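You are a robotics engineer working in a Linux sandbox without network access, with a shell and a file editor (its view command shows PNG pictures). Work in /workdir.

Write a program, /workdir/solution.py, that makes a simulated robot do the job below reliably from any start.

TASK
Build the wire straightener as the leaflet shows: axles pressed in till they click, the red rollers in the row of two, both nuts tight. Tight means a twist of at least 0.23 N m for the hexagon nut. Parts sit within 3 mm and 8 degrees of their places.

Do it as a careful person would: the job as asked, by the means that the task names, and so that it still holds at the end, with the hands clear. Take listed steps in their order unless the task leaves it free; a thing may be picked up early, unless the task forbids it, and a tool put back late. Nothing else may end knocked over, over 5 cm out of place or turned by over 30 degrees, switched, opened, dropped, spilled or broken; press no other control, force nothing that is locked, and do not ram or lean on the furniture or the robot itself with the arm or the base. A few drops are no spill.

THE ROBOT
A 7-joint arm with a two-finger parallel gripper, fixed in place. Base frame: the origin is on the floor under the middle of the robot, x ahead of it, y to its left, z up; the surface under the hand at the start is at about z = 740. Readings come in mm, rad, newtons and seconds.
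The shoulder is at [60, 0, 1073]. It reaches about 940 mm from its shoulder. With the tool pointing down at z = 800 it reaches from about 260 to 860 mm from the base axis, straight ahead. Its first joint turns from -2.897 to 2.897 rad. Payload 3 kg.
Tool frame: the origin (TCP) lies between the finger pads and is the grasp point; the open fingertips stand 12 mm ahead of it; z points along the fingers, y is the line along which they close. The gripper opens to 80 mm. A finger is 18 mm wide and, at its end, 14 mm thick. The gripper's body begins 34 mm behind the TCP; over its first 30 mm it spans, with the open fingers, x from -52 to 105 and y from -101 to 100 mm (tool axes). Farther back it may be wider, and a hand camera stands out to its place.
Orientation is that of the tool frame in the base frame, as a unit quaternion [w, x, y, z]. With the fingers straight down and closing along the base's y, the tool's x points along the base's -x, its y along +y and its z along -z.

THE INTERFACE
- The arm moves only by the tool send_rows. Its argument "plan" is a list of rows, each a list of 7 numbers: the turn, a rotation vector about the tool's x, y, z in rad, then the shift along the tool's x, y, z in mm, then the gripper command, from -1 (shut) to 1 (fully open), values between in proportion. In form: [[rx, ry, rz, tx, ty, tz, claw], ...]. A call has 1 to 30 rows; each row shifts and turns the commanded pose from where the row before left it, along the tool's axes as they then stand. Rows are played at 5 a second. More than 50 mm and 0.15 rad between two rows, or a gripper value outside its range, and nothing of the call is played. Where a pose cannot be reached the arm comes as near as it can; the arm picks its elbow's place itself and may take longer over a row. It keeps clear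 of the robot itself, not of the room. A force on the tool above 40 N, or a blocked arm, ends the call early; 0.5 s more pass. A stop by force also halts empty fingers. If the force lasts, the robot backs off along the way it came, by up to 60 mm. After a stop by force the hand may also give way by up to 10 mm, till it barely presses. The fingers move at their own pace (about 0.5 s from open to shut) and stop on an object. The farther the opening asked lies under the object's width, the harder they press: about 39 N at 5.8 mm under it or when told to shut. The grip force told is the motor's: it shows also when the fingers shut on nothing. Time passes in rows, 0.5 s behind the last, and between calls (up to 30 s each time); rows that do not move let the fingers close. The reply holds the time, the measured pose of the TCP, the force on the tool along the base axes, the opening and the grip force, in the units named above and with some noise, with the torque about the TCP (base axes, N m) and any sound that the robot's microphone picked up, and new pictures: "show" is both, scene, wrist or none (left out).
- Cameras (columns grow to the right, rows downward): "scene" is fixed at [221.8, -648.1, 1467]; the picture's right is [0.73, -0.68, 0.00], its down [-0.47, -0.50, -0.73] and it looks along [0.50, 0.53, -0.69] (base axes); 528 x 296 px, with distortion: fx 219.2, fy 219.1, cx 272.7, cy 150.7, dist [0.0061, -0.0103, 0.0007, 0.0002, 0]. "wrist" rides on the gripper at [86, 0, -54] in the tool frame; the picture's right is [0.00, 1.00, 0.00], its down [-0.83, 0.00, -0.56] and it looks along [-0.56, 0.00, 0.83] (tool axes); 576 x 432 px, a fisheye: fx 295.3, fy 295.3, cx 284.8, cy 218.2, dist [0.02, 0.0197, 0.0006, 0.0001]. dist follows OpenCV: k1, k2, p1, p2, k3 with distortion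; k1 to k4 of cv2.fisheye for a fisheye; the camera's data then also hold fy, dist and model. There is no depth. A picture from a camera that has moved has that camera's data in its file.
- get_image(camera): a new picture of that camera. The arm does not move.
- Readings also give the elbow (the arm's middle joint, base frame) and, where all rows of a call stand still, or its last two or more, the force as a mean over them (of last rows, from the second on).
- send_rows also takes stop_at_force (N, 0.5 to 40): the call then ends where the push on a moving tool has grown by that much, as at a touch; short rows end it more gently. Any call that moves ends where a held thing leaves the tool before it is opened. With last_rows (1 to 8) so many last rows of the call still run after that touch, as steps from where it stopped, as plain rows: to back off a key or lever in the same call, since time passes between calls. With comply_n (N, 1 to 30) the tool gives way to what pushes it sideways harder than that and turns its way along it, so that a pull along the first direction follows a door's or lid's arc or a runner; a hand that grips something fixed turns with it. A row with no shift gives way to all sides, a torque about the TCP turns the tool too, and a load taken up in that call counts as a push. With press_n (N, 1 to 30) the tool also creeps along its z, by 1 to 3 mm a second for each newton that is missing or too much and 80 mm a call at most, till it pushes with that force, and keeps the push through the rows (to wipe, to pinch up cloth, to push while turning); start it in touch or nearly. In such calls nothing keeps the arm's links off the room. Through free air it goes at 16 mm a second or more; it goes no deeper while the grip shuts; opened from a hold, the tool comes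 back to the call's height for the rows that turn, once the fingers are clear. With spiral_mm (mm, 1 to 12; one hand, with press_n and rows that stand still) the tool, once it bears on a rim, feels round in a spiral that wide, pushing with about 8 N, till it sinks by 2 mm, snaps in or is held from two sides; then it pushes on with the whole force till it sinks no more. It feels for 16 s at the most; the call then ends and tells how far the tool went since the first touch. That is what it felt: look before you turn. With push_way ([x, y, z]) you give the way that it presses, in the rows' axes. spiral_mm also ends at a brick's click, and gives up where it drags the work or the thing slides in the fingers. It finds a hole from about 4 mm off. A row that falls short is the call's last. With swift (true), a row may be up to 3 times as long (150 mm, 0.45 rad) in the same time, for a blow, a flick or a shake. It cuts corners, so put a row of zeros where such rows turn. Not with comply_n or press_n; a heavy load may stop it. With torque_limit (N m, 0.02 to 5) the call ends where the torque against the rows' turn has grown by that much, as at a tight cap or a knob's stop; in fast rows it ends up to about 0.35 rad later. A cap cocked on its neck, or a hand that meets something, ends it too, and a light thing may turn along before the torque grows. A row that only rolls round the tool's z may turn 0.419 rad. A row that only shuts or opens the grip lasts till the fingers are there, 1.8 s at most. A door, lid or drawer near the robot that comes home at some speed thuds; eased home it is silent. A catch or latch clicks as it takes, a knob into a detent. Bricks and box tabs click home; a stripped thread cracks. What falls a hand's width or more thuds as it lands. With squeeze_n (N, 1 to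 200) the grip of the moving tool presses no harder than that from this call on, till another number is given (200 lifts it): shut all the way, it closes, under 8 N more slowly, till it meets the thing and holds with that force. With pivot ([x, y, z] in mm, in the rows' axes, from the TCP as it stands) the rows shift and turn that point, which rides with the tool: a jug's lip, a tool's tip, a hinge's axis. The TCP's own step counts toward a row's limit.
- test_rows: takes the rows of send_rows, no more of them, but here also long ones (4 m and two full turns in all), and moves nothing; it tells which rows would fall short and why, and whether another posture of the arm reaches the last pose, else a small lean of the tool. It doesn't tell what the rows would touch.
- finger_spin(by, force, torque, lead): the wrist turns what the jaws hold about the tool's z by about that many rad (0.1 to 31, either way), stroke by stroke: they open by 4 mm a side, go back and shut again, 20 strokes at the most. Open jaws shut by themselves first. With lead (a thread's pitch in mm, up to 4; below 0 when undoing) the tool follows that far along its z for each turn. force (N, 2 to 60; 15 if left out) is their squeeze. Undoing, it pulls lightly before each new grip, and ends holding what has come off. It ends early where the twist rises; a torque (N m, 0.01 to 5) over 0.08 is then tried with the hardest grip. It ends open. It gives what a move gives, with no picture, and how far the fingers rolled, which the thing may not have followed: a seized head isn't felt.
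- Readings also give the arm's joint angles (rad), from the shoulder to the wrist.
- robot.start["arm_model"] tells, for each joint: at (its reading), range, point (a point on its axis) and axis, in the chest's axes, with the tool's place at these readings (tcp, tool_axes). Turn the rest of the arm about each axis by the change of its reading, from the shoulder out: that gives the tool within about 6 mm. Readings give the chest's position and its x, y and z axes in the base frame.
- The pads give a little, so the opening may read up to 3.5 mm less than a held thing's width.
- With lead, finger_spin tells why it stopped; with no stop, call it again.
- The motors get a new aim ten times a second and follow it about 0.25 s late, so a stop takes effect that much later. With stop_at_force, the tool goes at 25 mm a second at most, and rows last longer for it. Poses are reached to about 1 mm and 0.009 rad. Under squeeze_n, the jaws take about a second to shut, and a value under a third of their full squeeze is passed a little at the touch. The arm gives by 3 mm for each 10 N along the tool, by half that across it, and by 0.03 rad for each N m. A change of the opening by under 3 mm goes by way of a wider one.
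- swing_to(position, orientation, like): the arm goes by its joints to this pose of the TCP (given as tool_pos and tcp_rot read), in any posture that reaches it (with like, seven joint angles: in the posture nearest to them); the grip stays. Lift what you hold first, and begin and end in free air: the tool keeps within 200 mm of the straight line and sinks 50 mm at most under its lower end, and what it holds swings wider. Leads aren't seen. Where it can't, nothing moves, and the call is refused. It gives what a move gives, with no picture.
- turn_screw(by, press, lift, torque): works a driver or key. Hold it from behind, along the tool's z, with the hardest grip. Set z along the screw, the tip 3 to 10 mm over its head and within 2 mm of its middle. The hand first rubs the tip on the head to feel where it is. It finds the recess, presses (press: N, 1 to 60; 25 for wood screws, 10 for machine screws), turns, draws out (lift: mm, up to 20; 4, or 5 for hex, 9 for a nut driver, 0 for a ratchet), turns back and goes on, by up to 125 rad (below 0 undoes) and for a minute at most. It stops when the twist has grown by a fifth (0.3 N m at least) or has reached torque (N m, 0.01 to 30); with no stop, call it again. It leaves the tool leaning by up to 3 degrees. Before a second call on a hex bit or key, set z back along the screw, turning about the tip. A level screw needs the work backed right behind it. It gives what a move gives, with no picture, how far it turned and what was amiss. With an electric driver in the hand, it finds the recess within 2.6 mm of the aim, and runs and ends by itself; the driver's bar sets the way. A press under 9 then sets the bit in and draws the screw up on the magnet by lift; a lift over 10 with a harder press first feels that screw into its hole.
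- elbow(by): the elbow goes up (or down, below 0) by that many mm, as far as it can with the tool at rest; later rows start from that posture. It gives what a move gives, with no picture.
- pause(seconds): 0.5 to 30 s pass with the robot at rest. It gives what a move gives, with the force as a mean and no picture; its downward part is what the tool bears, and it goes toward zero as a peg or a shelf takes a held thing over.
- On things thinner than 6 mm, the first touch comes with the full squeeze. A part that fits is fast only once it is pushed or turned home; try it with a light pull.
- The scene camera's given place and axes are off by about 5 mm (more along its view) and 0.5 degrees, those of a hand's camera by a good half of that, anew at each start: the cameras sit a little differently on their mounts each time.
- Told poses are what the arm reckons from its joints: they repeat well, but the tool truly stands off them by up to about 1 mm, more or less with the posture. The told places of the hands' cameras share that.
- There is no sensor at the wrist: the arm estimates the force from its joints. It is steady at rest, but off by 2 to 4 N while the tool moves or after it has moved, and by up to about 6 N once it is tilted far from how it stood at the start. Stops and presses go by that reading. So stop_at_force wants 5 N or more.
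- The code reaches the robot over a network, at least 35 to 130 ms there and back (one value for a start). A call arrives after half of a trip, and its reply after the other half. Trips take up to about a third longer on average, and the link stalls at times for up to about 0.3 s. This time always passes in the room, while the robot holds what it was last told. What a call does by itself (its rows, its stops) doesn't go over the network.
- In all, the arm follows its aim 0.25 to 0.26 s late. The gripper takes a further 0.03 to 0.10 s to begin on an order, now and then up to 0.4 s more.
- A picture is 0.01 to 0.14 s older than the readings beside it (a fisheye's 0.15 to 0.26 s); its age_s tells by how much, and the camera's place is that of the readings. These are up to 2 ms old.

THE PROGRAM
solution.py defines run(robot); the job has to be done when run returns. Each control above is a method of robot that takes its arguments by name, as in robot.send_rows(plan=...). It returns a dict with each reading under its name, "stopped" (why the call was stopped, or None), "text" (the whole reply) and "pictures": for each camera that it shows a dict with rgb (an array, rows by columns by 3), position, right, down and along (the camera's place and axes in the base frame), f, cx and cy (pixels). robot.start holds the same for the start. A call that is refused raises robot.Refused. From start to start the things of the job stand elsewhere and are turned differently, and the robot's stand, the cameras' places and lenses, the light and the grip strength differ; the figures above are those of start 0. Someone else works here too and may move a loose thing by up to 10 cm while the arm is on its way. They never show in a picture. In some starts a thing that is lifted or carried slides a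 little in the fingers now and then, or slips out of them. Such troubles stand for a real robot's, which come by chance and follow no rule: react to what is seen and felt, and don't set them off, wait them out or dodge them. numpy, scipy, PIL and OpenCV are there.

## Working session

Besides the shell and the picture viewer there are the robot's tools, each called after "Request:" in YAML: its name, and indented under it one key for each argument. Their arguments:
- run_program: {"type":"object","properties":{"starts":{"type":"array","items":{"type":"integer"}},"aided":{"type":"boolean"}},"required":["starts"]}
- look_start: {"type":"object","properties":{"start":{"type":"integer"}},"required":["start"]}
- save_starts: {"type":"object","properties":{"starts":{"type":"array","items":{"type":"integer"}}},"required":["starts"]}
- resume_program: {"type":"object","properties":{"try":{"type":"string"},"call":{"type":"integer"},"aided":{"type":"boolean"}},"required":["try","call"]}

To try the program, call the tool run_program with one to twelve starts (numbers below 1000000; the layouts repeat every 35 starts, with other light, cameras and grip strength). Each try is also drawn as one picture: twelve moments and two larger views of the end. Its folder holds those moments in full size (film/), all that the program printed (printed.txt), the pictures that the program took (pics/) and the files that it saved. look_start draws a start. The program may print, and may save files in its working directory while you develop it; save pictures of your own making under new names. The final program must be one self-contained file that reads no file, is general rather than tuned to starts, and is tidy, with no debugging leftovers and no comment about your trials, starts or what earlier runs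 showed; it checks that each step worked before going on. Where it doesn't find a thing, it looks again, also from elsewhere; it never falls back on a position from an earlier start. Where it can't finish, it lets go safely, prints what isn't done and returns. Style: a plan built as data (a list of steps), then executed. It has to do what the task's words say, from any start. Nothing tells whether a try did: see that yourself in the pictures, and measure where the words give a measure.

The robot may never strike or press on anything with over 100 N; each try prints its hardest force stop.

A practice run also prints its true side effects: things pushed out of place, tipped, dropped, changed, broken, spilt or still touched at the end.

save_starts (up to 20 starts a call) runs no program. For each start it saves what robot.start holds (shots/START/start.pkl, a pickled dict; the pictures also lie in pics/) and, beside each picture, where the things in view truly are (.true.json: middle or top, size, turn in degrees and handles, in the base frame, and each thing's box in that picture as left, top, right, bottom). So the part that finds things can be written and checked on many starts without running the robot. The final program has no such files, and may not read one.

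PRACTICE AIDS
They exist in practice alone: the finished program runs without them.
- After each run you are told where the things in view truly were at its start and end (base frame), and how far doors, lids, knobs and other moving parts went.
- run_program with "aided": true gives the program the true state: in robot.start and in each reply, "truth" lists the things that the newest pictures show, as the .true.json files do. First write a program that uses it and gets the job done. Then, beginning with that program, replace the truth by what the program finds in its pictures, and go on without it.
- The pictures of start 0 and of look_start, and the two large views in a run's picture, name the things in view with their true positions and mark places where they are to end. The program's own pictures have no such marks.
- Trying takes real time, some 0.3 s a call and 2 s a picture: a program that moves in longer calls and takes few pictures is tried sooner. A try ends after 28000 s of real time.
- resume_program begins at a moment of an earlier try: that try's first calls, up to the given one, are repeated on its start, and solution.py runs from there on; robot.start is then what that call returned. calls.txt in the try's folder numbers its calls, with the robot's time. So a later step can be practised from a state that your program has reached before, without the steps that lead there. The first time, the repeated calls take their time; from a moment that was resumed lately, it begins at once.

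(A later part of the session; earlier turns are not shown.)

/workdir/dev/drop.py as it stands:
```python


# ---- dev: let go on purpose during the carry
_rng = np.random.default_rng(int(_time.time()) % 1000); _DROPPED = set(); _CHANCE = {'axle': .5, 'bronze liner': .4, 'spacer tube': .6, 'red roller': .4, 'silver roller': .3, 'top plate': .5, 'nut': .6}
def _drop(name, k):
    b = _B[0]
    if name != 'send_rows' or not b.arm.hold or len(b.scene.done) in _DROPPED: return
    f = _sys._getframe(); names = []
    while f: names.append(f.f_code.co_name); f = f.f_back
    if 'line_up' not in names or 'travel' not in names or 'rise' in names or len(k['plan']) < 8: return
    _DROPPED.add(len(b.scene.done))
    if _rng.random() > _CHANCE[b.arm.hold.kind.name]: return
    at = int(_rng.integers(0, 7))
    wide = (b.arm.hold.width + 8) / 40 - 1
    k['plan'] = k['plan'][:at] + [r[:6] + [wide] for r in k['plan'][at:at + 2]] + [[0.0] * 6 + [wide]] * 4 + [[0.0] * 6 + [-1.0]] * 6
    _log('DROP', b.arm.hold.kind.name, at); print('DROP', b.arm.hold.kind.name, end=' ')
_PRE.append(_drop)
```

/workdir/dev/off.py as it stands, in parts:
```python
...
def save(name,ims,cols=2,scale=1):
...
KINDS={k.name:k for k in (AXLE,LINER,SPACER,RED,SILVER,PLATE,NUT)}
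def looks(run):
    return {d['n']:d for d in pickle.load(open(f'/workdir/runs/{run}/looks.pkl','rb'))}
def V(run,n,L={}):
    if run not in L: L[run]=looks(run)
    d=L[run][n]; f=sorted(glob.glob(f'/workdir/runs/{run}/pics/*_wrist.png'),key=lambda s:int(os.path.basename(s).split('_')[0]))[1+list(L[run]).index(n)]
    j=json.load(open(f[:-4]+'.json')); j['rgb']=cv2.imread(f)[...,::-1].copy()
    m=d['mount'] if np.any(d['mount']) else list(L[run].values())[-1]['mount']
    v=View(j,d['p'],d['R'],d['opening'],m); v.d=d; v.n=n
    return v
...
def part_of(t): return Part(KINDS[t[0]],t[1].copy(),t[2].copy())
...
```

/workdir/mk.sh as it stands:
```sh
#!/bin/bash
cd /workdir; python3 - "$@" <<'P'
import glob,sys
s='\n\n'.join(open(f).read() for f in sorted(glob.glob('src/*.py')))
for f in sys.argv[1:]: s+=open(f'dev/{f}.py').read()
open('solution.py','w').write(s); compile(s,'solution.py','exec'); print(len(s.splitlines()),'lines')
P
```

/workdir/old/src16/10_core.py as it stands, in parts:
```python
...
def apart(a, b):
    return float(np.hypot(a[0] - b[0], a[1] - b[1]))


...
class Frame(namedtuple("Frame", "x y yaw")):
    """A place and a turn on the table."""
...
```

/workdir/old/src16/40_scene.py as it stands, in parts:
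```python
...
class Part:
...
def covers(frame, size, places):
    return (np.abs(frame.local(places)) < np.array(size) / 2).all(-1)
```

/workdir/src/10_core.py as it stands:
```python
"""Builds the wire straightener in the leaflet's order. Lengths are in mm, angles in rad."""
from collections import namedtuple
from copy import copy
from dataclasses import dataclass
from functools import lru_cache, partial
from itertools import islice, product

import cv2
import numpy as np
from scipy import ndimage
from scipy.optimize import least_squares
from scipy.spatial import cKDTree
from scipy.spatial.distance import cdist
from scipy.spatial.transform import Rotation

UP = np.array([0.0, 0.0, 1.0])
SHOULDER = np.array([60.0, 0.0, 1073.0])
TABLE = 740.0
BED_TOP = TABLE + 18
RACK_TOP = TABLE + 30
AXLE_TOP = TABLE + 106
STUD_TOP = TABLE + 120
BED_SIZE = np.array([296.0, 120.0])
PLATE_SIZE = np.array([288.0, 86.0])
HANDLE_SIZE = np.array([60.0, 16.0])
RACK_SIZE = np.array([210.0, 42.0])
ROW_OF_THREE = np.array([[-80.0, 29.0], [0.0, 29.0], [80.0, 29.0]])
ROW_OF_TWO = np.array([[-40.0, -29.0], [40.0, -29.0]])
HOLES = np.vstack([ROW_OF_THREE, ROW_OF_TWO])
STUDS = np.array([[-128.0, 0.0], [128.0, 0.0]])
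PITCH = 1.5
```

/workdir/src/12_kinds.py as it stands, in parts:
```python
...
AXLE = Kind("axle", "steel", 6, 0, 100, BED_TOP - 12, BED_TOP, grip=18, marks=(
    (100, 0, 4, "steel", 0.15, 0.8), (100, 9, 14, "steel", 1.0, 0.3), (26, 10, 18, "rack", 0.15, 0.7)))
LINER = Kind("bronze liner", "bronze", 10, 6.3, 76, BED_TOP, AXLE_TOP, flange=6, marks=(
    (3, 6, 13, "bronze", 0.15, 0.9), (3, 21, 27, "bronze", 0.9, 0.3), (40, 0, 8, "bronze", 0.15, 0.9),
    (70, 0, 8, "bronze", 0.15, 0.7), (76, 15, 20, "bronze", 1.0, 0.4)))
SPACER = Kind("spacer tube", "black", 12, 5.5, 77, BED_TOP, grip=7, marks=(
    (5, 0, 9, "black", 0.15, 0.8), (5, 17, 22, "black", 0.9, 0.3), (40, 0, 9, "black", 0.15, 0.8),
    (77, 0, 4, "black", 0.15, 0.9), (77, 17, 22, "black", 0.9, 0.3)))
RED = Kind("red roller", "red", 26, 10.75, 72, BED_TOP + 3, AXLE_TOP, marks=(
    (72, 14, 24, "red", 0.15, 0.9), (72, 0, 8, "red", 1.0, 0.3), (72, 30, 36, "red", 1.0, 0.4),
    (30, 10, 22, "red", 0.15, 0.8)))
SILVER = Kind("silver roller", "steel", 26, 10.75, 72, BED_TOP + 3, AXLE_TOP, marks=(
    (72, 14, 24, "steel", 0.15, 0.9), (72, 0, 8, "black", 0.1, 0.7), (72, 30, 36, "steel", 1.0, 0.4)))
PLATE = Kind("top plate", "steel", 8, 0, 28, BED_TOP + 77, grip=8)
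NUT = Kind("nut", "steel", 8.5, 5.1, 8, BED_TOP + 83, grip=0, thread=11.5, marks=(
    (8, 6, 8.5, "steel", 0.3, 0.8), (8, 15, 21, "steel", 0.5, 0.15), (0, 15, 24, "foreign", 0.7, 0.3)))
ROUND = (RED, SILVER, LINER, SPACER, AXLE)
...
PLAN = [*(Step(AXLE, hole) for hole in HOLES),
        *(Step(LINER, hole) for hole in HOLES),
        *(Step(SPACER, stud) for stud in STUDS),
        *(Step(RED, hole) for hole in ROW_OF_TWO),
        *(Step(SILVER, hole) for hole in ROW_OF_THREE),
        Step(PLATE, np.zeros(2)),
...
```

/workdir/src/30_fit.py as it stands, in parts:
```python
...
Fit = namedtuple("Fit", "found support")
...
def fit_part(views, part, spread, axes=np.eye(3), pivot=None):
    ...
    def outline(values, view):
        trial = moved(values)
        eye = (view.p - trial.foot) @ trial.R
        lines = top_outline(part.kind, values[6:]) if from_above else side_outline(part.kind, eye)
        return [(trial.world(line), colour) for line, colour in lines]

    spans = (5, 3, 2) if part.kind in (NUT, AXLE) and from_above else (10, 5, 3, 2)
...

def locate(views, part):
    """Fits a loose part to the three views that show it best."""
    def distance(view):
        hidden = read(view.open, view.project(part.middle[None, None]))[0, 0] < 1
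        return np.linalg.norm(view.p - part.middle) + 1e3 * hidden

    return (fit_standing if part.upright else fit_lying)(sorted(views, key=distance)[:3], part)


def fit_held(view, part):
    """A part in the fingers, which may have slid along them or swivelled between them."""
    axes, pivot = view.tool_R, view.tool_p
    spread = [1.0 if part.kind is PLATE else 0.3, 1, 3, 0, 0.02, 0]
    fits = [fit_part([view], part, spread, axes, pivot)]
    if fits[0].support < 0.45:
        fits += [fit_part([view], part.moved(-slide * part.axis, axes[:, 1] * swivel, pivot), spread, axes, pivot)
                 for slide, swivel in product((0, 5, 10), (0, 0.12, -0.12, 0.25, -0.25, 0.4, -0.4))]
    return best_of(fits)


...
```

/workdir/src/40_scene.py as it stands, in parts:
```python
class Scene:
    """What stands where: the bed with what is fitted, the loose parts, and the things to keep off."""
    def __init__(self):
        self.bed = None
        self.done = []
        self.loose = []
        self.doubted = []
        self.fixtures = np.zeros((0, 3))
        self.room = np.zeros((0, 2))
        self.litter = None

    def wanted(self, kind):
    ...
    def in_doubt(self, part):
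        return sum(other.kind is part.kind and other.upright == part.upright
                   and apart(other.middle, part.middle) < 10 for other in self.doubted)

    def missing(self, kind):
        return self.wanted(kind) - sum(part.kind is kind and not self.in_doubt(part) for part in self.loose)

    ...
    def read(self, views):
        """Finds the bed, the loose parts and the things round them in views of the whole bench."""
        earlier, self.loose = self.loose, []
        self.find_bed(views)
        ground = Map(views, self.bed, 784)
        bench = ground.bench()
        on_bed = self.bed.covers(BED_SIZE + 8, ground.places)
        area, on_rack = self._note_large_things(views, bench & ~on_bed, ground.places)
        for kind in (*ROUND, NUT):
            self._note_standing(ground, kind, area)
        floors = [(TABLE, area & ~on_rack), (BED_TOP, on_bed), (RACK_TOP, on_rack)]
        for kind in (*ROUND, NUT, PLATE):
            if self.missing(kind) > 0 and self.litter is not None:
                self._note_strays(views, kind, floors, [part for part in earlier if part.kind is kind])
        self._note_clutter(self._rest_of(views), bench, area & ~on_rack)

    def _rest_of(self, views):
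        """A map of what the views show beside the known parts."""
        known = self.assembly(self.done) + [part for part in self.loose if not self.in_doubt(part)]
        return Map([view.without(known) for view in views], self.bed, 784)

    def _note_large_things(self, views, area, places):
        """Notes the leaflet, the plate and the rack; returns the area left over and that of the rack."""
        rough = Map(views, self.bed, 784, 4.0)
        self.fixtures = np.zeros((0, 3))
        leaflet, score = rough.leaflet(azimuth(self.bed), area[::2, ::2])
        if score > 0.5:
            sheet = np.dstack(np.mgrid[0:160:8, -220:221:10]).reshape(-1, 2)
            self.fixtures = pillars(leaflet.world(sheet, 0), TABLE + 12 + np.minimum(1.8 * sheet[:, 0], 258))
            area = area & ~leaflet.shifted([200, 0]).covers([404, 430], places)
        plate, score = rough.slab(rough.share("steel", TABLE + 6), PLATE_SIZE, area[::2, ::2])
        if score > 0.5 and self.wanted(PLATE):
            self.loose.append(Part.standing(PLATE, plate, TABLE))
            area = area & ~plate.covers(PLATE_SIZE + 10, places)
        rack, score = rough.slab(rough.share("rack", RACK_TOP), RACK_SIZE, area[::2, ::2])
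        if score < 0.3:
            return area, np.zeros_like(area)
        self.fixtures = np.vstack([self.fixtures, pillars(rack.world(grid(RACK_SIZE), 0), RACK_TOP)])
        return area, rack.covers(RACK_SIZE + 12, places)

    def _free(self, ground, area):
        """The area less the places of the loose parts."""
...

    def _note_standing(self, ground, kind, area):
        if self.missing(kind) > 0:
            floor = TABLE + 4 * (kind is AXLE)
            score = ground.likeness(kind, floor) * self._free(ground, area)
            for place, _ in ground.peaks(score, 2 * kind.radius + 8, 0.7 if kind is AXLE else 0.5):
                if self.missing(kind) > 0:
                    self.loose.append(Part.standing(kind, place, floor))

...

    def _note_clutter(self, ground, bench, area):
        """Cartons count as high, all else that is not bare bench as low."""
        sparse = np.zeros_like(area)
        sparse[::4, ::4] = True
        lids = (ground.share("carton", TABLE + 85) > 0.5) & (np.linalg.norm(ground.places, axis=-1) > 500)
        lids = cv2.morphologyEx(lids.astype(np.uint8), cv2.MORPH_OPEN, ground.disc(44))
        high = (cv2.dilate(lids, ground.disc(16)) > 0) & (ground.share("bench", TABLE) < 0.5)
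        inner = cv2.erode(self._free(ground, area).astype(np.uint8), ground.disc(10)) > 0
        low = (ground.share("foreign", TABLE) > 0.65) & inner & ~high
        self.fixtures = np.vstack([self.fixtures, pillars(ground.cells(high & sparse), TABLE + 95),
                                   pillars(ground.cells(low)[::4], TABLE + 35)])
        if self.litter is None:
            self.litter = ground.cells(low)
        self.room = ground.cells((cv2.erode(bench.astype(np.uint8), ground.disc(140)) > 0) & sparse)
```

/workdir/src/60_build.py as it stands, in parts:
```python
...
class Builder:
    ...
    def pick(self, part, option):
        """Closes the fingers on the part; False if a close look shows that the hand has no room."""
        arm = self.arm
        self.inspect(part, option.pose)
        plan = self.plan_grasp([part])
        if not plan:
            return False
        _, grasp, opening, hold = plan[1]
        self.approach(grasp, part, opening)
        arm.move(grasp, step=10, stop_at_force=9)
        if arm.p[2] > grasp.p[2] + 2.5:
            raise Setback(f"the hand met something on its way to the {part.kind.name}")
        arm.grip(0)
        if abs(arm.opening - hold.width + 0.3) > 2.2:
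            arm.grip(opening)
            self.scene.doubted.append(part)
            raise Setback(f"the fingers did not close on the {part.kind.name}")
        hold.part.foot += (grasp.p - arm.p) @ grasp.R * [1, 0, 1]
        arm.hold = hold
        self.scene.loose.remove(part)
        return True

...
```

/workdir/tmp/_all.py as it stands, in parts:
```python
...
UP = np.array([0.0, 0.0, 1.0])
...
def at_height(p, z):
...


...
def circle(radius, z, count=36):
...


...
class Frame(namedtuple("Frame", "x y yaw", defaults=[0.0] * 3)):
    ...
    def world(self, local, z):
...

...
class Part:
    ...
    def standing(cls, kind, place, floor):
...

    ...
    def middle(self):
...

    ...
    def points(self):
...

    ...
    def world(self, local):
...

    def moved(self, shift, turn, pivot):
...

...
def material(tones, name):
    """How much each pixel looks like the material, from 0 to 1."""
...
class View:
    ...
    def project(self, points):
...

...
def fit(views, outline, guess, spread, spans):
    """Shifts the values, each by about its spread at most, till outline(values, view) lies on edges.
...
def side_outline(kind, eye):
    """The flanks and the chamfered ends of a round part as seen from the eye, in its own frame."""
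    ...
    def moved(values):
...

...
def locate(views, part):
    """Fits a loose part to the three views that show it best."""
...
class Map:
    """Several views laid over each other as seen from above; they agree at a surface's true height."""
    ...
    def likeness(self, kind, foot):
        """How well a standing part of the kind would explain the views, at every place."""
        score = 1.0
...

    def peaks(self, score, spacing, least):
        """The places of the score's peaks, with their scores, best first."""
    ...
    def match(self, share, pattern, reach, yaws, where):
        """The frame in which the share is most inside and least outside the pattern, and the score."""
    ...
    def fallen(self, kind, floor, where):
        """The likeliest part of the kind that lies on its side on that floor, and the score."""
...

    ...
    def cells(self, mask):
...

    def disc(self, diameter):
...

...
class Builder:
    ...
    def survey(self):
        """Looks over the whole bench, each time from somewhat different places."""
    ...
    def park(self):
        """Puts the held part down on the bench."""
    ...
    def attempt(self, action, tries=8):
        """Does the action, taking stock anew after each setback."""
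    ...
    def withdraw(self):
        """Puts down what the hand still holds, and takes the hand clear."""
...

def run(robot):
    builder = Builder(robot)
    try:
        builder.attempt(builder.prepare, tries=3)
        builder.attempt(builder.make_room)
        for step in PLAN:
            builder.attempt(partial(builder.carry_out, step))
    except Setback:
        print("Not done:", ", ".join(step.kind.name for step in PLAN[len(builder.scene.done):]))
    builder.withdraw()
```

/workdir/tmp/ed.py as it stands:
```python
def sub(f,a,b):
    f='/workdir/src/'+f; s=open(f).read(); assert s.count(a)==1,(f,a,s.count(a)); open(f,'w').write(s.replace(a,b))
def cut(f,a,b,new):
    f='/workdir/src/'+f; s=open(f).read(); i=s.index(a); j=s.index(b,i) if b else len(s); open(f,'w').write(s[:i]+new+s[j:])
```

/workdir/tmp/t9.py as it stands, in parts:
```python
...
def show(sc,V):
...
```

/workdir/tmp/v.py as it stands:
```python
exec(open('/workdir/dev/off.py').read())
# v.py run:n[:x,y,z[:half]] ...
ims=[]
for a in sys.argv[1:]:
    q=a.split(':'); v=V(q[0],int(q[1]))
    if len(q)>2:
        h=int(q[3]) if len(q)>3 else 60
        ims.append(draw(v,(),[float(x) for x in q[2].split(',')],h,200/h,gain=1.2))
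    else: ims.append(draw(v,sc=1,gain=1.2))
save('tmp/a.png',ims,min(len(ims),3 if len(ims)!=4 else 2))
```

View /workdir/tmp/a.png

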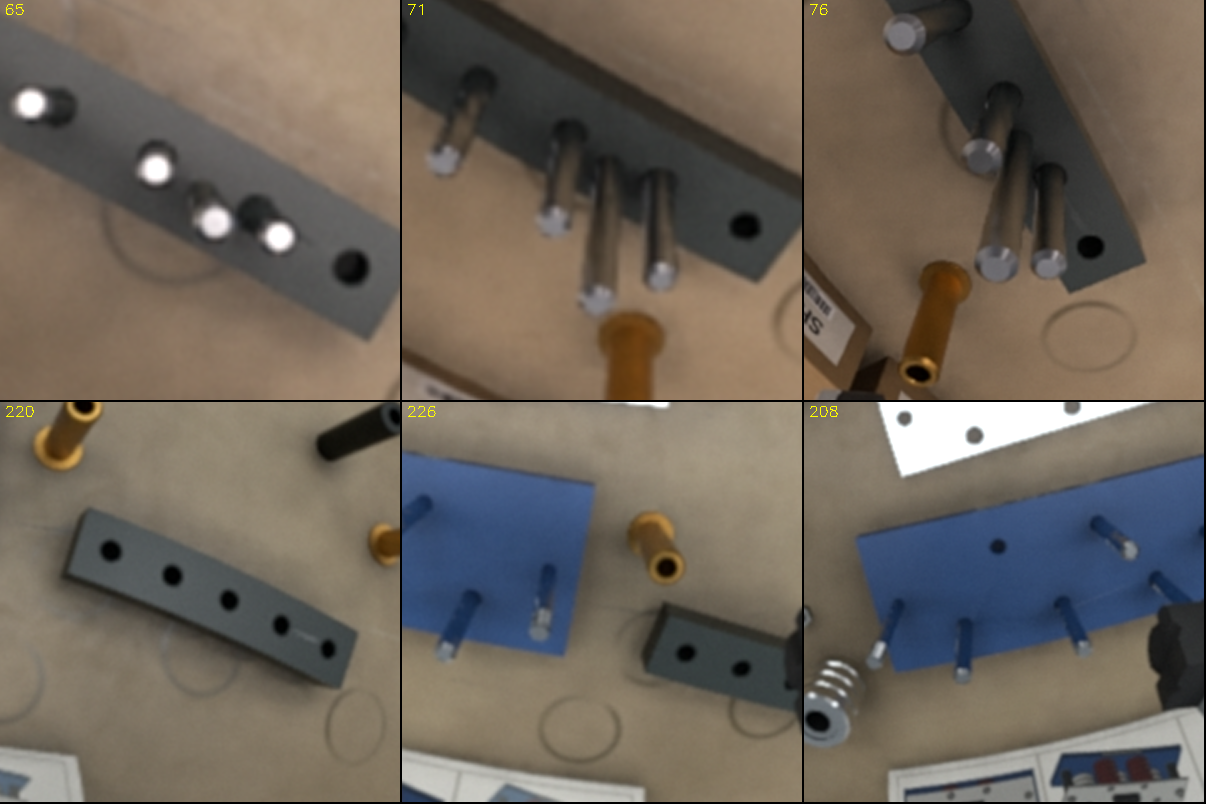

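```bash
cd /workdir; python3 - <<'E'
exec(open('tmp/ed.py').read())
sub('12_kinds.py','(100, 9, 14, "steel", 1.0, 0.3), (26, 10, 18, "rack", 0.15, 0.7)))','(100, 9, 14, "steel", 1.0, 0.3)))')
f='40_scene.py'
cut(f,'        for kind in (*ROUND, NUT):\n            self._note_standing','        self._note_clutter','''        for kind in (RED, SILVER, LINER, SPACER, NUT):
            self._note_standing(ground, kind, area)
        floors = [(TABLE, area & ~on_rack), (BED_TOP, on_bed), (RACK_TOP, on_rack)]
        self._note_likeliest(views, self._standing_guesses(ground, AXLE, RACK_FLOOR, on_rack), 0.5)
        for kind in (*ROUND, NUT, PLATE):
            if self.missing(kind) > 0 and self.litter is not None:
                guesses = [(part, 0.5 / (1 + self.in_doubt(part))) for part in earlier if part.kind is kind]
                self._note_likeliest(views, guesses + self._stray_guesses(views, kind, floors), 0.12)
''')
cut(f,'    def _note_standing','    def _note_clutter','''    def _standing_guesses(self, ground, kind, floor, area):
        score = ground.likeness(kind, floor) * self._free(ground, area)
        return [(Part.standing(kind, place, floor), score)
                for place, score in ground.peaks(score, 2 * kind.radius + 4, 0.25)[:8]]

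    def _stray_guesses(self, views, kind, floors):
        """Parts that may have fallen onto these floors, upright or on their side, with their scores."""
        ground, guesses = self._rest_of(views), []
        untouched = cKDTree(self.litter).query(ground.places, distance_upper_bound=8)[0] > 8
        for floor, area in floors:
            if kind.marks:
                guesses += self._standing_guesses(ground, kind, floor, area & untouched)[:4]
            area = self._free(ground, area) & untouched
            for _ in range(2 * (kind in ROUND)):
                part, score = ground.fallen(kind, floor, area)
                guesses += [(part, score)] * (score > 0.2)
                area &= ~part.place.covers([2 * kind.height, 2 * kind.radius + 20], ground.places)
        return guesses

    def _note_standing(self, ground, kind, area):
        for part, score in self._standing_guesses(ground, kind, TABLE, area):
            if score > 0.5 and self.missing(kind) > 0:
                self.loose.append(part)

    def _note_likeliest(self, views, guesses, least):
        """Notes the missing parts from the guesses that edges bear out best."""
        fits = [(locate(views, part), score) for part, score in guesses if self.missing(part.kind) > 0]
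        for worth, part in sorted(((fit.support * score, fit.found) for fit, score in fits), key=lambda f: -f[0]):
            new = all(apart(part.middle, other.middle) > 11 for other in self.loose)
            if worth > least and new and self.missing(part.kind) > 0:
                self.loose.append(part)

''')
sub('10_core.py',"RACK_TOP = TABLE + 30\n","RACK_FLOOR = TABLE + 4\nRACK_TOP = TABLE + 30\n")
sub('60_build.py','''        if arm.p[2] > grasp.p[2] + 2.5:
''','''        if arm.p[2] > grasp.p[2] + 2.5:
            self.scene.doubted.append(part)
''')
E
cat > tmp/sv.py <<'E'
# sv.py run first_call_of_survey [done]  -> re-read a survey offline
exec(open('/workdir/tmp/t9.py').read().split("if __name__")[0])
_nl=Scene._note_likeliest
def nl(s,views,guesses,least):
    R=sorted([(locate(views,p),sc) for p,sc in guesses if s.missing(p.kind)>0],key=lambda r:-r[0].support*r[1])
    if R: print('   ',R[0][0].found.kind.name,least,' '.join(f"{'S' if f.found.upright else 'L'}({f.found.middle[0]:.0f},{f.found.middle[1]:.0f},{f.found.floor:.0f}){sc:.2f}*{f.support:.2f}" for f,sc in R[:7]))
    _nl(s,views,guesses,least)
Scene._note_likeliest=nl
def resurvey(r,a,done=None):
    L=looks(r); ns=[n for n in L if n>=a][:10]; Vs=[V(r,n) for n in ns]; d=L[ns[0]]
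    n0=[n for n in L if L[n]['bed']][:10]
    sc=Scene(); sc.bed=Frame(*L[n0[0]]['bed']); sc.read([V(r,n) for n in n0])
    sc.loose=[part_of(t) for t in d.get('parts',[])]; sc.bed=Frame(*d['bed'])
    sc.done=PLAN[:d['done'] if done is None else done]
    t0=time.time(); sc.read(Vs)
    print(r,a,len(sc.done),round(time.time()-t0,1),'missing',{k.name:sc.missing(k) for k in KINDS.values() if sc.missing(k)})
    return sc,Vs
if __name__=='__main__':
    ims=[]
    for a in sys.argv[1:]:
        q=a.split(':'); sc,Vs=resurvey(q[0],*map(int,q[1:])); ims.append(show(sc,Vs))
    save('tmp/a.png',ims,min(2,len(ims)))
E
rm -f tmp/a.png; python3 tmp/sv.py 021_start2:208 021_start3:53 021_start2:235 015_start1:207:3
```

```text
    axle 0.5 S(613,-203,744)0.99*0.99 S(578,-227,744)0.99*0.96 S(544,-251,744)0.99*0.94 S(509,-275,744)0.98*0.79 S(647,-179,744)0.99*0.76 S(645,-152,744)0.61*0.23 S(625,-165,744)0.58*0.24
    axle 0.5 S(527,-271,744)0.80*0.30 S(657,-187,744)0.97*0.21 S(642,-166,744)0.82*0.23 S(618,-210,744)0.81*0.22 S(565,-250,744)0.72*0.20 S(591,-232,744)0.72*0.19 S(576,-214,744)0.61*0.19
    axle 0.12 S(-54,-637,740)0.93*0.70 S(455,73,740)0.97*0.29 S(639,-173,770)0.98*0.25 S(649,-188,770)0.97*0.24 L(615,-182,760)0.43*0.44 S(414,20,740)0.84*0.21 L(634,-208,758)0.44*0.40
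021_start2 208 4 20.3 missing {}
    axle 0.5 S(592,367,744)0.95*0.94 S(586,241,744)0.97*0.84 S(583,199,744)0.87*0.88 S(590,325,744)0.98*0.76 S(587,283,744)0.96*0.71 S(594,192,744)0.54*0.37 S(600,214,744)0.54*0.20
    axle 0.5 S(583,200,744)0.99*0.94 S(589,325,744)0.96*0.88 S(586,242,744)0.98*0.86 S(588,283,744)0.97*0.84 S(578,230,744)0.45*0.29 S(582,176,744)0.42*0.29 S(610,178,744)0.43*0.28
    axle 0.12 S(592,304,770)0.99*0.88 S(583,200,744)0.50*0.95 S(589,325,744)0.50*0.85 S(586,242,744)0.50*0.85 S(587,283,744)0.50*0.84 S(354,-221,740)0.79*0.48 S(369,-179,740)0.75*0.50
021_start3 53 0 16.9 missing {}
    axle 0.5 S(613,-203,744)0.99*0.99 S(578,-227,744)0.99*0.96 S(544,-251,744)0.99*0.94 S(509,-275,744)0.98*0.79 S(647,-179,744)0.99*0.76 S(645,-152,744)0.61*0.23 S(625,-165,744)0.58*0.24
    axle 0.5 S(565,-234,744)0.65*0.38 S(627,-197,744)0.81*0.27 S(637,-153,744)0.65*0.31 S(539,-256,744)0.62*0.26 S(589,-220,744)0.66*0.20 S(586,-195,744)0.58*0.22 S(520,-298,744)0.49*0.18
    axle 0.12 S(-54,-639,740)0.95*0.66 S(573,118,740)0.84*0.44 S(484,97,740)0.96*0.38 S(456,69,740)0.88*0.25 L(615,-181,759)0.42*0.46 L(633,-209,760)0.38*0.45 S(517,-303,770)0.61*0.17
021_start2 235 4 23.3 missing {}
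    axle 0.5 S(202,759,744)0.95*0.81 S(262,703,744)0.97*0.80 S(174,793,744)0.94*0.82 S(232,729,744)0.96*0.79 S(291,672,744)0.99*0.72
    axle 0.5 S(228,721,744)0.29*0.49 S(208,735,744)0.29*0.34
    axle 0.12 S(246,994,740)0.86*0.94 S(276,1026,740)0.82*0.94 S(-196,705,740)0.81*0.72 L(447,633,740)0.70*0.58 S(170,362,740)0.87*0.46 S(326,679,770)0.74*0.52 L(461,371,758)0.71*0.53
015_start1 207 3 22.1 missing {}
```

```bash
cd /workdir; rm -f tmp/a.png; python3 tmp/v.py 015_start1:219:246,994,840:50 015_start1:221:-196,705,840:50 015_start1:223:170,362,840:50  021_start2:222:484,97,840:50 021_start2:220:573,118,840:50 021_start3:57:354,-221,840:50
```

```text
(no output)
```

View /workdir/tmp/a.png

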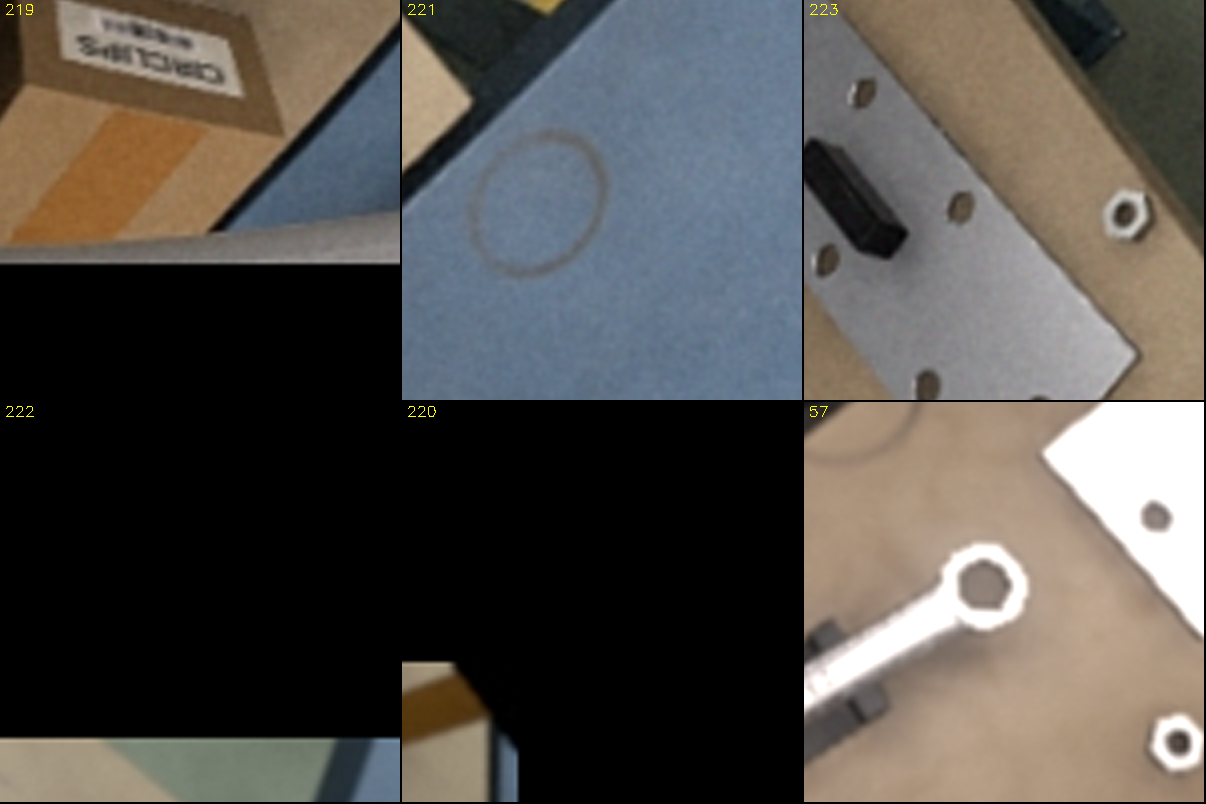

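```bash
cd /workdir; python3 - <<'E'
exec(open('tmp/ed.py').read())
cut('30_fit.py','def locate','def fit_held','''def locate(views, part):
    """Fits a loose part to the three nearest views that show it; one view alone counts half."""
    ends = np.array([[part.middle, part.middle + part.axis * part.kind.height / 2 * part.upright]])
    showing = [view for view in views if read(view.open, view.project(ends))[0, 1] > 0.9]
    if not showing:
        return Fit(part, 0.0)
    showing.sort(key=lambda view: np.linalg.norm(view.p - part.middle))
    found, support = (fit_standing if part.upright else fit_lying)(showing[:3], part)
    return Fit(found, support * min(len(showing) / 2, 1))


''')
sub('30_fit.py','''    ends = np.array([[part.middle, part.middle + part.axis * part.kind.height / 2 * part.upright]])
    showing = [view for view in views if read(view.open, view.project(ends))[0, 1] > 0.9]
''','''    top = at_height(part.middle, part.points[:, 2].max())
    showing = [view for view in views if read(view.open, view.project([[top]]))[0, 0] > 0.9]
''')
f='40_scene.py'
s=open('src/'+f).read()
s=s.replace("        self.litter = None\n","        self.centre = None\n        self.bare = None\n")
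s=s.replace("        ground = Map(views, self.bed, 784)\n","        self.centre = self.centre or self.bed\n        ground = Map(views, self.centre, 784)\n")
s=s.replace("self.litter is not None","self.bare is not None").replace("known) for view in views], self.bed, 784)","known) for view in views], self.centre, 784)").replace("Map(views, self.bed, 784, 4.0)","Map(views, self.centre, 784, 4.0)")
s=s.replace("        untouched = cKDTree(self.litter).query(ground.places, distance_upper_bound=8)[0] > 8\n","")
s=s.replace("area & untouched)[:4]","area)[:4]").replace("area = self._free(ground, area) & untouched","area = self._free(ground, area)")
s=s.replace("        floors = [(TABLE, area & ~on_rack), (BED_TOP, on_bed), (RACK_TOP, on_rack)]\n","")
s=s.replace("                guesses = [(part, 0.5","                floors = [(TABLE, area & ~on_rack & self.bare), (BED_TOP, on_bed), (RACK_TOP, on_rack)]\n                guesses = [(part, 0.5")
s=s.replace("        if self.litter is None:\n            self.litter = ground.cells(low)\n","        if self.bare is None:\n            self.bare = cv2.dilate((low | high).astype(np.uint8), ground.disc(14)) == 0\n")
open('src/'+f,'w').write(s)
E
sed -n '/def read/,$p' src/40_scene.py; rm -f tmp/a.png; python3 tmp/sv.py 021_start2:208 015_start1:207:3 | grep -v "axle 0.5"
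```

```text
    def read(self, views):
        """Finds the bed, the loose parts and the things round them in views of the whole bench."""
        earlier, self.loose = self.loose, []
        self.find_bed(views)
        self.centre = self.centre or self.bed
        ground = Map(views, self.centre, 784)
        bench = ground.bench()
        on_bed = self.bed.covers(BED_SIZE + 8, ground.places)
        area, on_rack = self._note_large_things(views, bench & ~on_bed, ground.places)
        for kind in (RED, SILVER, LINER, SPACER, NUT):
            self._note_standing(ground, kind, area)
        self._note_likeliest(views, self._standing_guesses(ground, AXLE, RACK_FLOOR, on_rack), 0.5)
        for kind in (*ROUND, NUT, PLATE):
            if self.missing(kind) > 0 and self.bare is not None:
                floors = [(TABLE, area & ~on_rack & self.bare), (BED_TOP, on_bed), (RACK_TOP, on_rack)]
                guesses = [(part, 0.5 / (1 + self.in_doubt(part))) for part in earlier if part.kind is kind]
                self._note_likeliest(views, guesses + self._stray_guesses(views, kind, floors), 0.12)
        self._note_clutter(self._rest_of(views), bench, area & ~on_rack)

    def _rest_of(self, views):
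        """A map of what the views show beside the known parts."""
        known = self.assembly(self.done) + [part for part in self.loose if not self.in_doubt(part)]
        return Map([view.without(known) for view in views], self.centre, 784)

    def _note_large_things(self, views, area, places):
        """Notes the leaflet, the plate and the rack; returns the area left over and that of the rack."""
        rough = Map(views, self.centre, 784, 4.0)
        self.fixtures = np.zeros((0, 3))
        leaflet, score = rough.leaflet(azimuth(self.bed), area[::2, ::2])
        if score > 0.5:
            sheet = np.dstack(np.mgrid[0:160:8, -220:221:10]).reshape(-1, 2)
            self.fixtures = pillars(leaflet.world(sheet, 0), TABLE + 12 + np.minimum(1.8 * sheet[:, 0], 258))
            area = area & ~leaflet.shifted([200, 0]).covers([404, 430], places)
        plate, score = rough.slab(rough.share("steel", TABLE + 6), PLATE_SIZE, area[::2, ::2])
        if score > 0.5 and self.wanted(PLATE):
            self.loose.append(Part.standing(PLATE, plate, TABLE))
            area = area & ~plate.covers(PLATE_SIZE + 10, places)
        rack, score = rough.slab(rough.share("rack", RACK_TOP), RACK_SIZE, area[::2, ::2])
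        if score < 0.3:
            return area, np.zeros_like(area)
        self.fixtures = np.vstack([self.fixtures, pillars(rack.world(grid(RACK_SIZE), 0), RACK_TOP)])
        return area, rack.covers(RACK_SIZE + 12, places)

    def _free(self, ground, area):
        """The area less the places of the loose parts."""
        taken = np.zeros(area.shape, np.uint8)
        for part in self.loose:
            if not self.in_doubt(part):
                cells = ((part.points[:, :2] - ground.corner) / ground.pitch).round().astype(np.int32)
                cv2.fillConvexPoly(taken, cv2.convexHull(cells), 1)
        return area & (cv2.dilate(taken, ground.disc(16)) == 0)

    def _standing_guesses(self, ground, kind, floor, area):
        score = ground.likeness(kind, floor) * self._free(ground, area)
        return [(Part.standing(kind, place, floor), score)
                for place, score in ground.peaks(score, 2 * kind.radius + 4, 0.25)[:8]]

    def _stray_guesses(self, views, kind, floors):
        """Parts that may have fallen onto these floors, upright or on their side, with their scores."""
        ground, guesses = self._rest_of(views), []
        for floor, area in floors:
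            if kind.marks:
                guesses += self._standing_guesses(ground, kind, floor, area)[:4]
            area = self._free(ground, area)
            for _ in range(2 * (kind in ROUND)):
                part, score = ground.fallen(kind, floor, area)
                guesses += [(part, score)] * (score > 0.2)
                area &= ~part.place.covers([2 * kind.height, 2 * kind.radius + 20], ground.places)
        return guesses

    def _note_standing(self, ground, kind, area):
        for part, score in self._standing_guesses(ground, kind, TABLE, area):
            if score > 0.5 and self.missing(kind) > 0:
                self.loose.append(part)

    def _note_likeliest(self, views, guesses, least):
        """Notes the missing parts from the guesses that edges bear out best."""
        fits = [(locate(views, part), score) for part, score in guesses if self.missing(part.kind) > 0]
        for worth, part in sorted(((fit.support * score, fit.found) for fit, score in fits), key=lambda f: -f[0]):
            new = all(apart(part.middle, other.middle) > 11 for other in self.loose)
            if worth > least and new and self.missing(part.kind) > 0:
                self.loose.append(part)

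    def _note_clutter(self, ground, bench, area):
        """Cartons count as high, all else that is not bare bench as low."""
        sparse = np.zeros_like(area)
        sparse[::4, ::4] = True
        lids = (ground.share("carton", TABLE + 85) > 0.5) & (np.linalg.norm(ground.places, axis=-1) > 500)
        lids = cv2.morphologyEx(lids.astype(np.uint8), cv2.MORPH_OPEN, ground.disc(44))
        high = (cv2.dilate(lids, ground.disc(16)) > 0) & (ground.share("bench", TABLE) < 0.5)
        inner = cv2.erode(self._free(ground, area).astype(np.uint8), ground.disc(10)) > 0
        low = (ground.share("foreign", TABLE) > 0.65) & inner & ~high
        self.fixtures = np.vstack([self.fixtures, pillars(ground.cells(high & sparse), TABLE + 95),
                                   pillars(ground.cells(low)[::4], TABLE + 35)])
        if self.bare is None:
            self.bare = cv2.dilate((low | high).astype(np.uint8), ground.disc(14)) == 0
        self.room = ground.cells((cv2.erode(bench.astype(np.uint8), ground.disc(140)) > 0) & sparse)
    axle 0.12 S(-54,-637,740)0.93*0.69 S(456,73,740)0.97*0.29 S(639,-173,770)0.98*0.25 S(649,-188,770)0.97*0.22 L(615,-182,760)0.43*0.43 L(634,-208,758)0.44*0.40 S(414,20,740)0.84*0.20
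021_start2 208 4 18.5 missing {}
    axle 0.12 L(461,371,758)0.72*0.62 S(170,362,740)0.87*0.46 L(446,633,740)0.69*0.55 S(326,679,770)0.74*0.51 S(267,688,770)0.72*0.44 S(-196,705,740)0.81*0.39 S(831,325,740)0.80*0.39
015_start1 207 3 19.7 missing {}
```

```bash
cd /workdir; cat > tmp/t21.py <<'E'
exec(open('/workdir/dev/off.py').read())
import re
_top=top_outline
def both(views,part):
    out=[]
    for mode in (0,1):
        def outline(values,view):
            trial=part.moved(np.array([*values[:2],0]),np.zeros(3),part.middle)
            eye=(view.p-trial.foot)@trial.R
            lines=_top(AXLE,values[2:])
            if mode: lines=lines+[(l[4:],c) for l,c in side_outline(AXLE,eye)[:2]]
            return [(trial.world(l),c) for l,c in lines]
        v,s=fit(views,outline,np.zeros(4),[4,4,.3,.3],(5,3,2)); out.append((v[:2],s))
    def steel(v):
        pts=part.world(circle(2,100,8))+[*out[0][0],0]
        return read(v.material('steel'),v.project(pts[None])).mean()
    return f'{out[0][1]:.2f}/{out[1][1]:.2f} d{np.linalg.norm(out[0][0]-out[1][0]):.1f} st'+','.join(f'{steel(v):.1f}' for v in views)
for r in ('018_start8','018_start9','021_start2'):
  for l in open(f'runs/{r}/log.txt'):
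    m=re.match(r'fit_standing \[\[V(\d+) V(\d+)\] axle@\((.*?),(.*?),.*?\)\] -> \[axle@\((.*?),(.*?),',l)
    if m: print(both([V(r,int(m[1])),V(r,int(m[2]))],Part.standing(AXLE,Frame(float(m[5]),float(m[6])),744)),end=' | ')
  print()
for r,a,C in (('015_start1',207,[(170,362,740),(326,679,770),(267,688,770),(-196,705,740),(831,325,740)]),('021_start2',208,[(-54,-637,740),(456,73,740),(639,-173,770)]),('021_start3',53,[(592,304,770),(587,283,744),(354,-221,740),(369,-179,740)])):
    L=looks(r); Vs=[V(r,n) for n in [n for n in L if n>=a][:10]]
    for x,y,z in C:
        p=Part.standing(AXLE,Frame(x,y),z); top=p.foot+100*UP
        W=sorted([v for v in Vs if read(v.open,v.project([[top]]))[0,0]>.9],key=lambda v:np.linalg.norm(v.p-top))[:3]
        print((x,y,z),both(W,p))
E
python3 tmp/t21.py
```

```text
0.71/0.62 d0.2 st1.0,1.0 | 0.65/0.61 d0.2 st1.0,1.0 | 0.72/0.72 d0.1 st1.0,1.0 | 0.74/0.69 d0.1 st1.0,1.0 | 0.69/0.62 d0.1 st1.0,1.0 | 
0.74/0.71 d0.2 st1.0,1.0 | 0.68/0.69 d0.2 st1.0,1.0 | 0.71/0.58 d0.1 st1.0,1.0 | 1.00/0.71 d1.9 st1.0,1.0 | 0.69/0.57 d0.1 st1.0,1.0 | 
0.74/0.68 d0.0 st1.0,1.0 | 0.64/0.63 d0.5 st1.0,1.0 | 0.67/0.69 d0.1 st1.0,1.0 | 0.67/0.65 d0.2 st1.0,1.0 | 0.58/0.67 d1.9 st1.0,1.0 | 0.67/0.56 d0.0 st1.0,1.0 | 0.18/0.13 d0.3 st0.0,0.0 | 0.19/0.13 d0.2 st0.0,0.3 | 0.18/0.14 d0.0 st0.0,0.0 | 0.26/0.15 d0.1 st0.0,0.2 | 0.19/0.14 d0.2 st0.0,0.0 | 
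(170, 362, 740) 0.46/0.38 d0.0 st0.5,1.0,0.4
(326, 679, 770) 0.50/0.36 d3.0 st0.9,0.0,1.0
(267, 688, 770) 0.43/0.32 d0.3 st0.0,0.6,0.8
(-196, 705, 740) 0.39/0.29 d0.1 st1.0,0.0
(831, 325, 740) 0.83/0.59 d0.9 st0.7
(-54, -637, 740) 0.66/0.69 d1.4 st1.0,1.0,1.0
(456, 73, 740) 0.24/0.25 d0.3 st0.9,0.9
(639, -173, 770) 0.25/0.14 d1.5 st1.0,0.0
(592, 304, 770) 0.88/0.86 d0.2 st1.0,1.0,1.0
(587, 283, 744) 0.91/0.71 d0.1 st1.0,1.0,1.0
(354, -221, 740) 0.50/0.40 d0.1 st0.9,0.5,0.6
(369, -179, 740) 0.50/0.27 d2.0 st0.9,1.0,1.0
```

```bash
cd /workdir; python3 - <<'E'
exec(open('tmp/ed.py').read())
f='30_fit.py'
sub(f,'''        return [(trial.world(line), colour) for line, colour in lines]
''','''        if from_above and part.kind is AXLE:
            lines += [(flank[4:], colour) for flank, colour in side_outline(AXLE, eye)[:2]]
        return [(trial.world(line), colour) for line, colour in lines]
''')
f='40_scene.py'
sub(f,"on_rack), 0.5)","on_rack), 0.2)")
sub(f,"floors), 0.12)","floors), 0.06)")
sub(f,"fit.support * score","fit.support ** 2 * score")
s=open('dev/drop.py').read()
s+='''
def run(robot):
    builder = Builder(robot)
    builder.attempt(builder.prepare, tries=3)
    builder.attempt(builder.make_room)
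    for step in PLAN:
        try:
            builder.attempt(partial(builder.carry_out, step), tries=4)
        except Setback:
            print('SKIP', step.kind.name)
            if builder.arm.hold: builder.park()
            builder.scene.done.append(step)
            if len(builder.scene.done) < 20: builder.survey()
    builder.withdraw()
'''
open('dev/drop.py','w').write(s)
E
sed -i 's/r\[0\].support\*r\[1\]/r[0].support**2*r[1]/' tmp/sv.py; python3 tmp/sv.py 015_start1:207:3; ./mk.sh hook drop
```

```text
    axle 0.2 S(173,793,744)0.94*0.80 S(291,674,744)0.99*0.68 S(203,763,744)0.95*0.68 S(262,703,744)0.97*0.67 S(231,729,744)0.96*0.63
    axle 0.2 S(228,721,744)0.29*0.37 S(209,734,744)0.29*0.27
    axle 0.06 L(461,371,758)0.72*0.62 L(446,633,740)0.69*0.55 S(323,671,770)0.74*0.43 S(170,362,740)0.87*0.37 S(832,325,740)0.80*0.34 S(267,688,770)0.72*0.36 S(434,374,758)0.44*0.45
015_start1 207 3 22.6 missing {}
1625 lines
```

Request:
run_program:
  starts: [2,3]
  aided: true

```text
start 2: the program ran to its end; ended at 1772 s after 1102 calls; force stops 0; side effects: st liner was dropped, not set down; st liner was dropped, not set down; st axle was dropped, not set down; st roller was dropped, not set down; st axle was dropped, not set down; st bridge was dropped, not set down; picture: runs/022_start2/film.png
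truly, at the start (base frame, mm): straightener bed middle [322.0, -407.0, 800.0], turned -135.0 degrees; bronze liner middle [441.0, -10.0, 778.0], turned 55.0 degrees; silver grooved roller middle [223.0, -600.0, 776.0], turned -122.0 degrees; bronze liner middle [489.0, -192.0, 778.0], turned -77.0 degrees; silver grooved roller middle [80.0, -532.0, 776.0], turned 83.0 degrees; bronze liner middle [624.0, -67.0, 778.0], turned 167.0 degrees; silver grooved roller middle [172.0, -712.0, 776.0], turned 108.0 degrees; bronze liner middle [438.0, -251.0, 778.0], turned 59.0 degrees; red grooved roller middle [23.0, -597.0, 776.0], turned -56.0 degrees; bronze liner middle [374.0, -126.0, 778.0], turned 153.0 degrees; red grooved roller middle [108.0, -782.0, 776.0], turned -169.0 degrees; black spacer tube middle [538.0, -66.0, 778.0], turned -109.0 degrees; black spacer tube middle [417.0, -58.0, 778.0], turned -172.0 degrees; top plate middle [243.0, -272.0, 754.0], turned -131.0 degrees; roller axle middle [648.0, -179.0, 794.0], turned -145.0 degrees; roller axle middle [613.0, -203.0, 794.0], turned -145.0 degrees
truly, at the end (base frame, mm): straightener bed middle [321.0, -406.0, 800.0], turned -135.0 degrees; bronze liner middle [285.0, -483.0, 796.0], turned 69.0 degrees; silver grooved roller middle [284.0, -482.0, 797.0], turned 177.0 degrees; bronze liner middle [398.0, -371.0, 796.0], turned 173.0 degrees; silver grooved roller middle [398.0, -371.0, 797.0], turned -170.0 degrees; bronze liner middle [273.0, -414.0, 796.0], turned 162.0 degrees; silver grooved roller middle [342.0, -426.0, 797.0], turned 47.0 degrees; bronze liner middle [329.0, -358.0, 796.0], turned -24.0 degrees; red grooved roller middle [273.0, -414.0, 797.0], turned -146.0 degrees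; bronze liner middle [342.0, -427.0, 796.0], turned 33.0 degrees; red grooved roller middle [329.0, -358.0, 797.0], turned -34.0 degrees; black spacer tube middle [230.0, -497.0, 796.0], turned 146.0 degrees; black spacer tube middle [412.0, -316.0, 796.0], turned 143.0 degrees; top plate middle [186.0, -278.0, 756.0], turned -134.0 degrees; roller axle middle [329.0, -357.0, 795.0], turned -168.0 degrees; roller axle middle [272.0, -414.0, 795.0], turned 171.0 degrees
DROP axle # 50 Setback: the axle slipped out of the fingers
DROP axle # 105 Setback: the axle slipped out of the fingers
DROP axle # 160 Setback: the axle slipped out of the fingers
DROP bronze liner # 295 Setback: the bronze liner slipped out of the fingers
DROP bronze liner # 352 Setback: the bronze liner slipped out of the fingers
# 405 Setback: the hand met something on its way to the bronze liner
DROP red roller # 560 Setback: the red roller slipped out of the fingers
DROP top plate # 703 Setback: the top plate slipped out of the fingers
# 730 Setback: the top plate is not where it seemed to be
# 757 Setback: the top plate is not where it seemed to be
# 784 Setback: the top plate is not where it seemed to be
# 784 SKIP top plate
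DROP nut # 949 Setback: the nut slipped out of the fingers

start 3: the program ran to its end; ended at 3370 s after 1854 calls; force stops 2, the hardest at 40 N; side effects: st axle was dropped, not set down; st liner was dropped, not set down; st axle was dropped, not set down; st spacer was dropped, not set down; picture: runs/022_start3/film.png
truly, at the start (base frame, mm): straightener bed middle [515.0, -10.0, 800.0], turned -90.0 degrees; bronze liner middle [605.0, -71.0, 778.0], turned -178.0 degrees; silver grooved roller middle [595.0, -232.0, 776.0], turned -55.0 degrees; bronze liner middle [494.0, 187.0, 778.0], turned -147.0 degrees; silver grooved roller middle [511.0, -203.0, 776.0], turned 101.0 degrees; bronze liner middle [432.0, 187.0, 778.0], turned -176.0 degrees; silver grooved roller middle [564.0, -398.0, 776.0], turned -121.0 degrees; bronze liner middle [482.0, 410.0, 778.0], turned -147.0 degrees; red grooved roller middle [558.0, -482.0, 776.0], turned 24.0 degrees; bronze liner middle [686.0, 362.0, 778.0], turned 86.0 degrees; red grooved roller middle [477.0, -292.0, 776.0], turned -70.0 degrees; black spacer tube middle [331.0, 310.0, 778.0], turned -114.0 degrees; black spacer tube middle [415.0, 252.0, 778.0], turned -173.0 degrees; top plate middle [357.0, -1.0, 754.0], turned -88.0 degrees; roller axle middle [593.0, 367.0, 794.0], turned -93.0 degrees; roller axle middle [591.0, 325.0, 794.0], turned -93.0 degrees
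truly, at the end (base frame, mm): straightener bed middle [513.0, -9.0, 800.0], turned -89.0 degrees; bronze liner middle [605.0, -71.0, 778.0], turned -178.0 degrees; silver grooved roller middle [542.0, -10.0, 797.0], turned 65.0 degrees; bronze liner middle [485.0, -48.0, 796.0], turned 49.0 degrees; silver grooved roller middle [542.0, 72.0, 794.0], turned -5.0 degrees; red grooved roller middle [484.0, 29.0, 797.0], turned 153.0 degrees; bronze liner middle [543.0, -88.0, 796.0], turned 9.0 degrees; red grooved roller middle [485.0, -48.0, 797.0], turned -100.0 degrees; black spacer tube middle [515.0, -138.0, 796.0], turned -154.0 degrees; top plate middle [513.0, -10.0, 849.0], turned -89.0 degrees; roller axle middle [484.0, 30.0, 795.0], turned 170.0 degrees; roller axle middle [541.0, 71.0, 795.0], turned -179.0 degrees; roller axle middle [631.0, 69.0, 746.0], turned -179.0 degrees; roller axle middle [542.0, -9.0, 795.0], turned -151.0 degrees; roller axle middle [617.0, 103.0, 746.0], turned 2.0 degrees; hexagon nut middle [515.0, -137.0, 845.0], turned 118.0 degrees
DROP axle # 50 Setback: the axle slipped out of the fingers
DROP axle # 105 Setback: the axle slipped out of the fingers
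# 131 Setback: the axle is not where it seemed to be
# 158 Setback: the axle is not where it seemed to be
DROP axle # 214 Setback: the axle slipped out of the fingers
# 240 Setback: the axle is not where it seemed to be
# 267 Setback: the axle is not where it seemed to be
# 294 Setback: the axle is not where it seemed to be
# 294 SKIP axle
# 316 Setback: no axle is within reach
# 342 Setback: the axle is not where it seemed to be
# 568 Setback: the axle did not go home
# 645 Setback: no axle is within reach
# 667 Setback: no axle is within reach
# 688 Setback: no axle is within reach
# 709 Setback: no axle is within reach
# 709 SKIP axle
# 764 Setback: the bronze liner did not go home
# 835 Setback: the bronze liner did not go home
# 902 Setback: the bronze liner did not go home
# 969 Setback: the bronze liner did not go home
# 969 SKIP bronze liner
DROP bronze liner # 1032 Setback: the bronze liner slipped out of the fingers
DROP spacer tube # 1127 Setback: the spacer tube slipped out of the fingers
# 1218 Setback: the hand met something on its way to the red roller
# 1315 Setback: the silver roller did not go home
# 1378 Setback: the silver roller did not go home
# 1480 Setback: no top plate is within reach
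# 1505 Setback: no top plate is within reach
# 1557 Setback: the fingers did not close on the nut
DROP nut # 1708 Setback: the nut slipped out of the fingers
```

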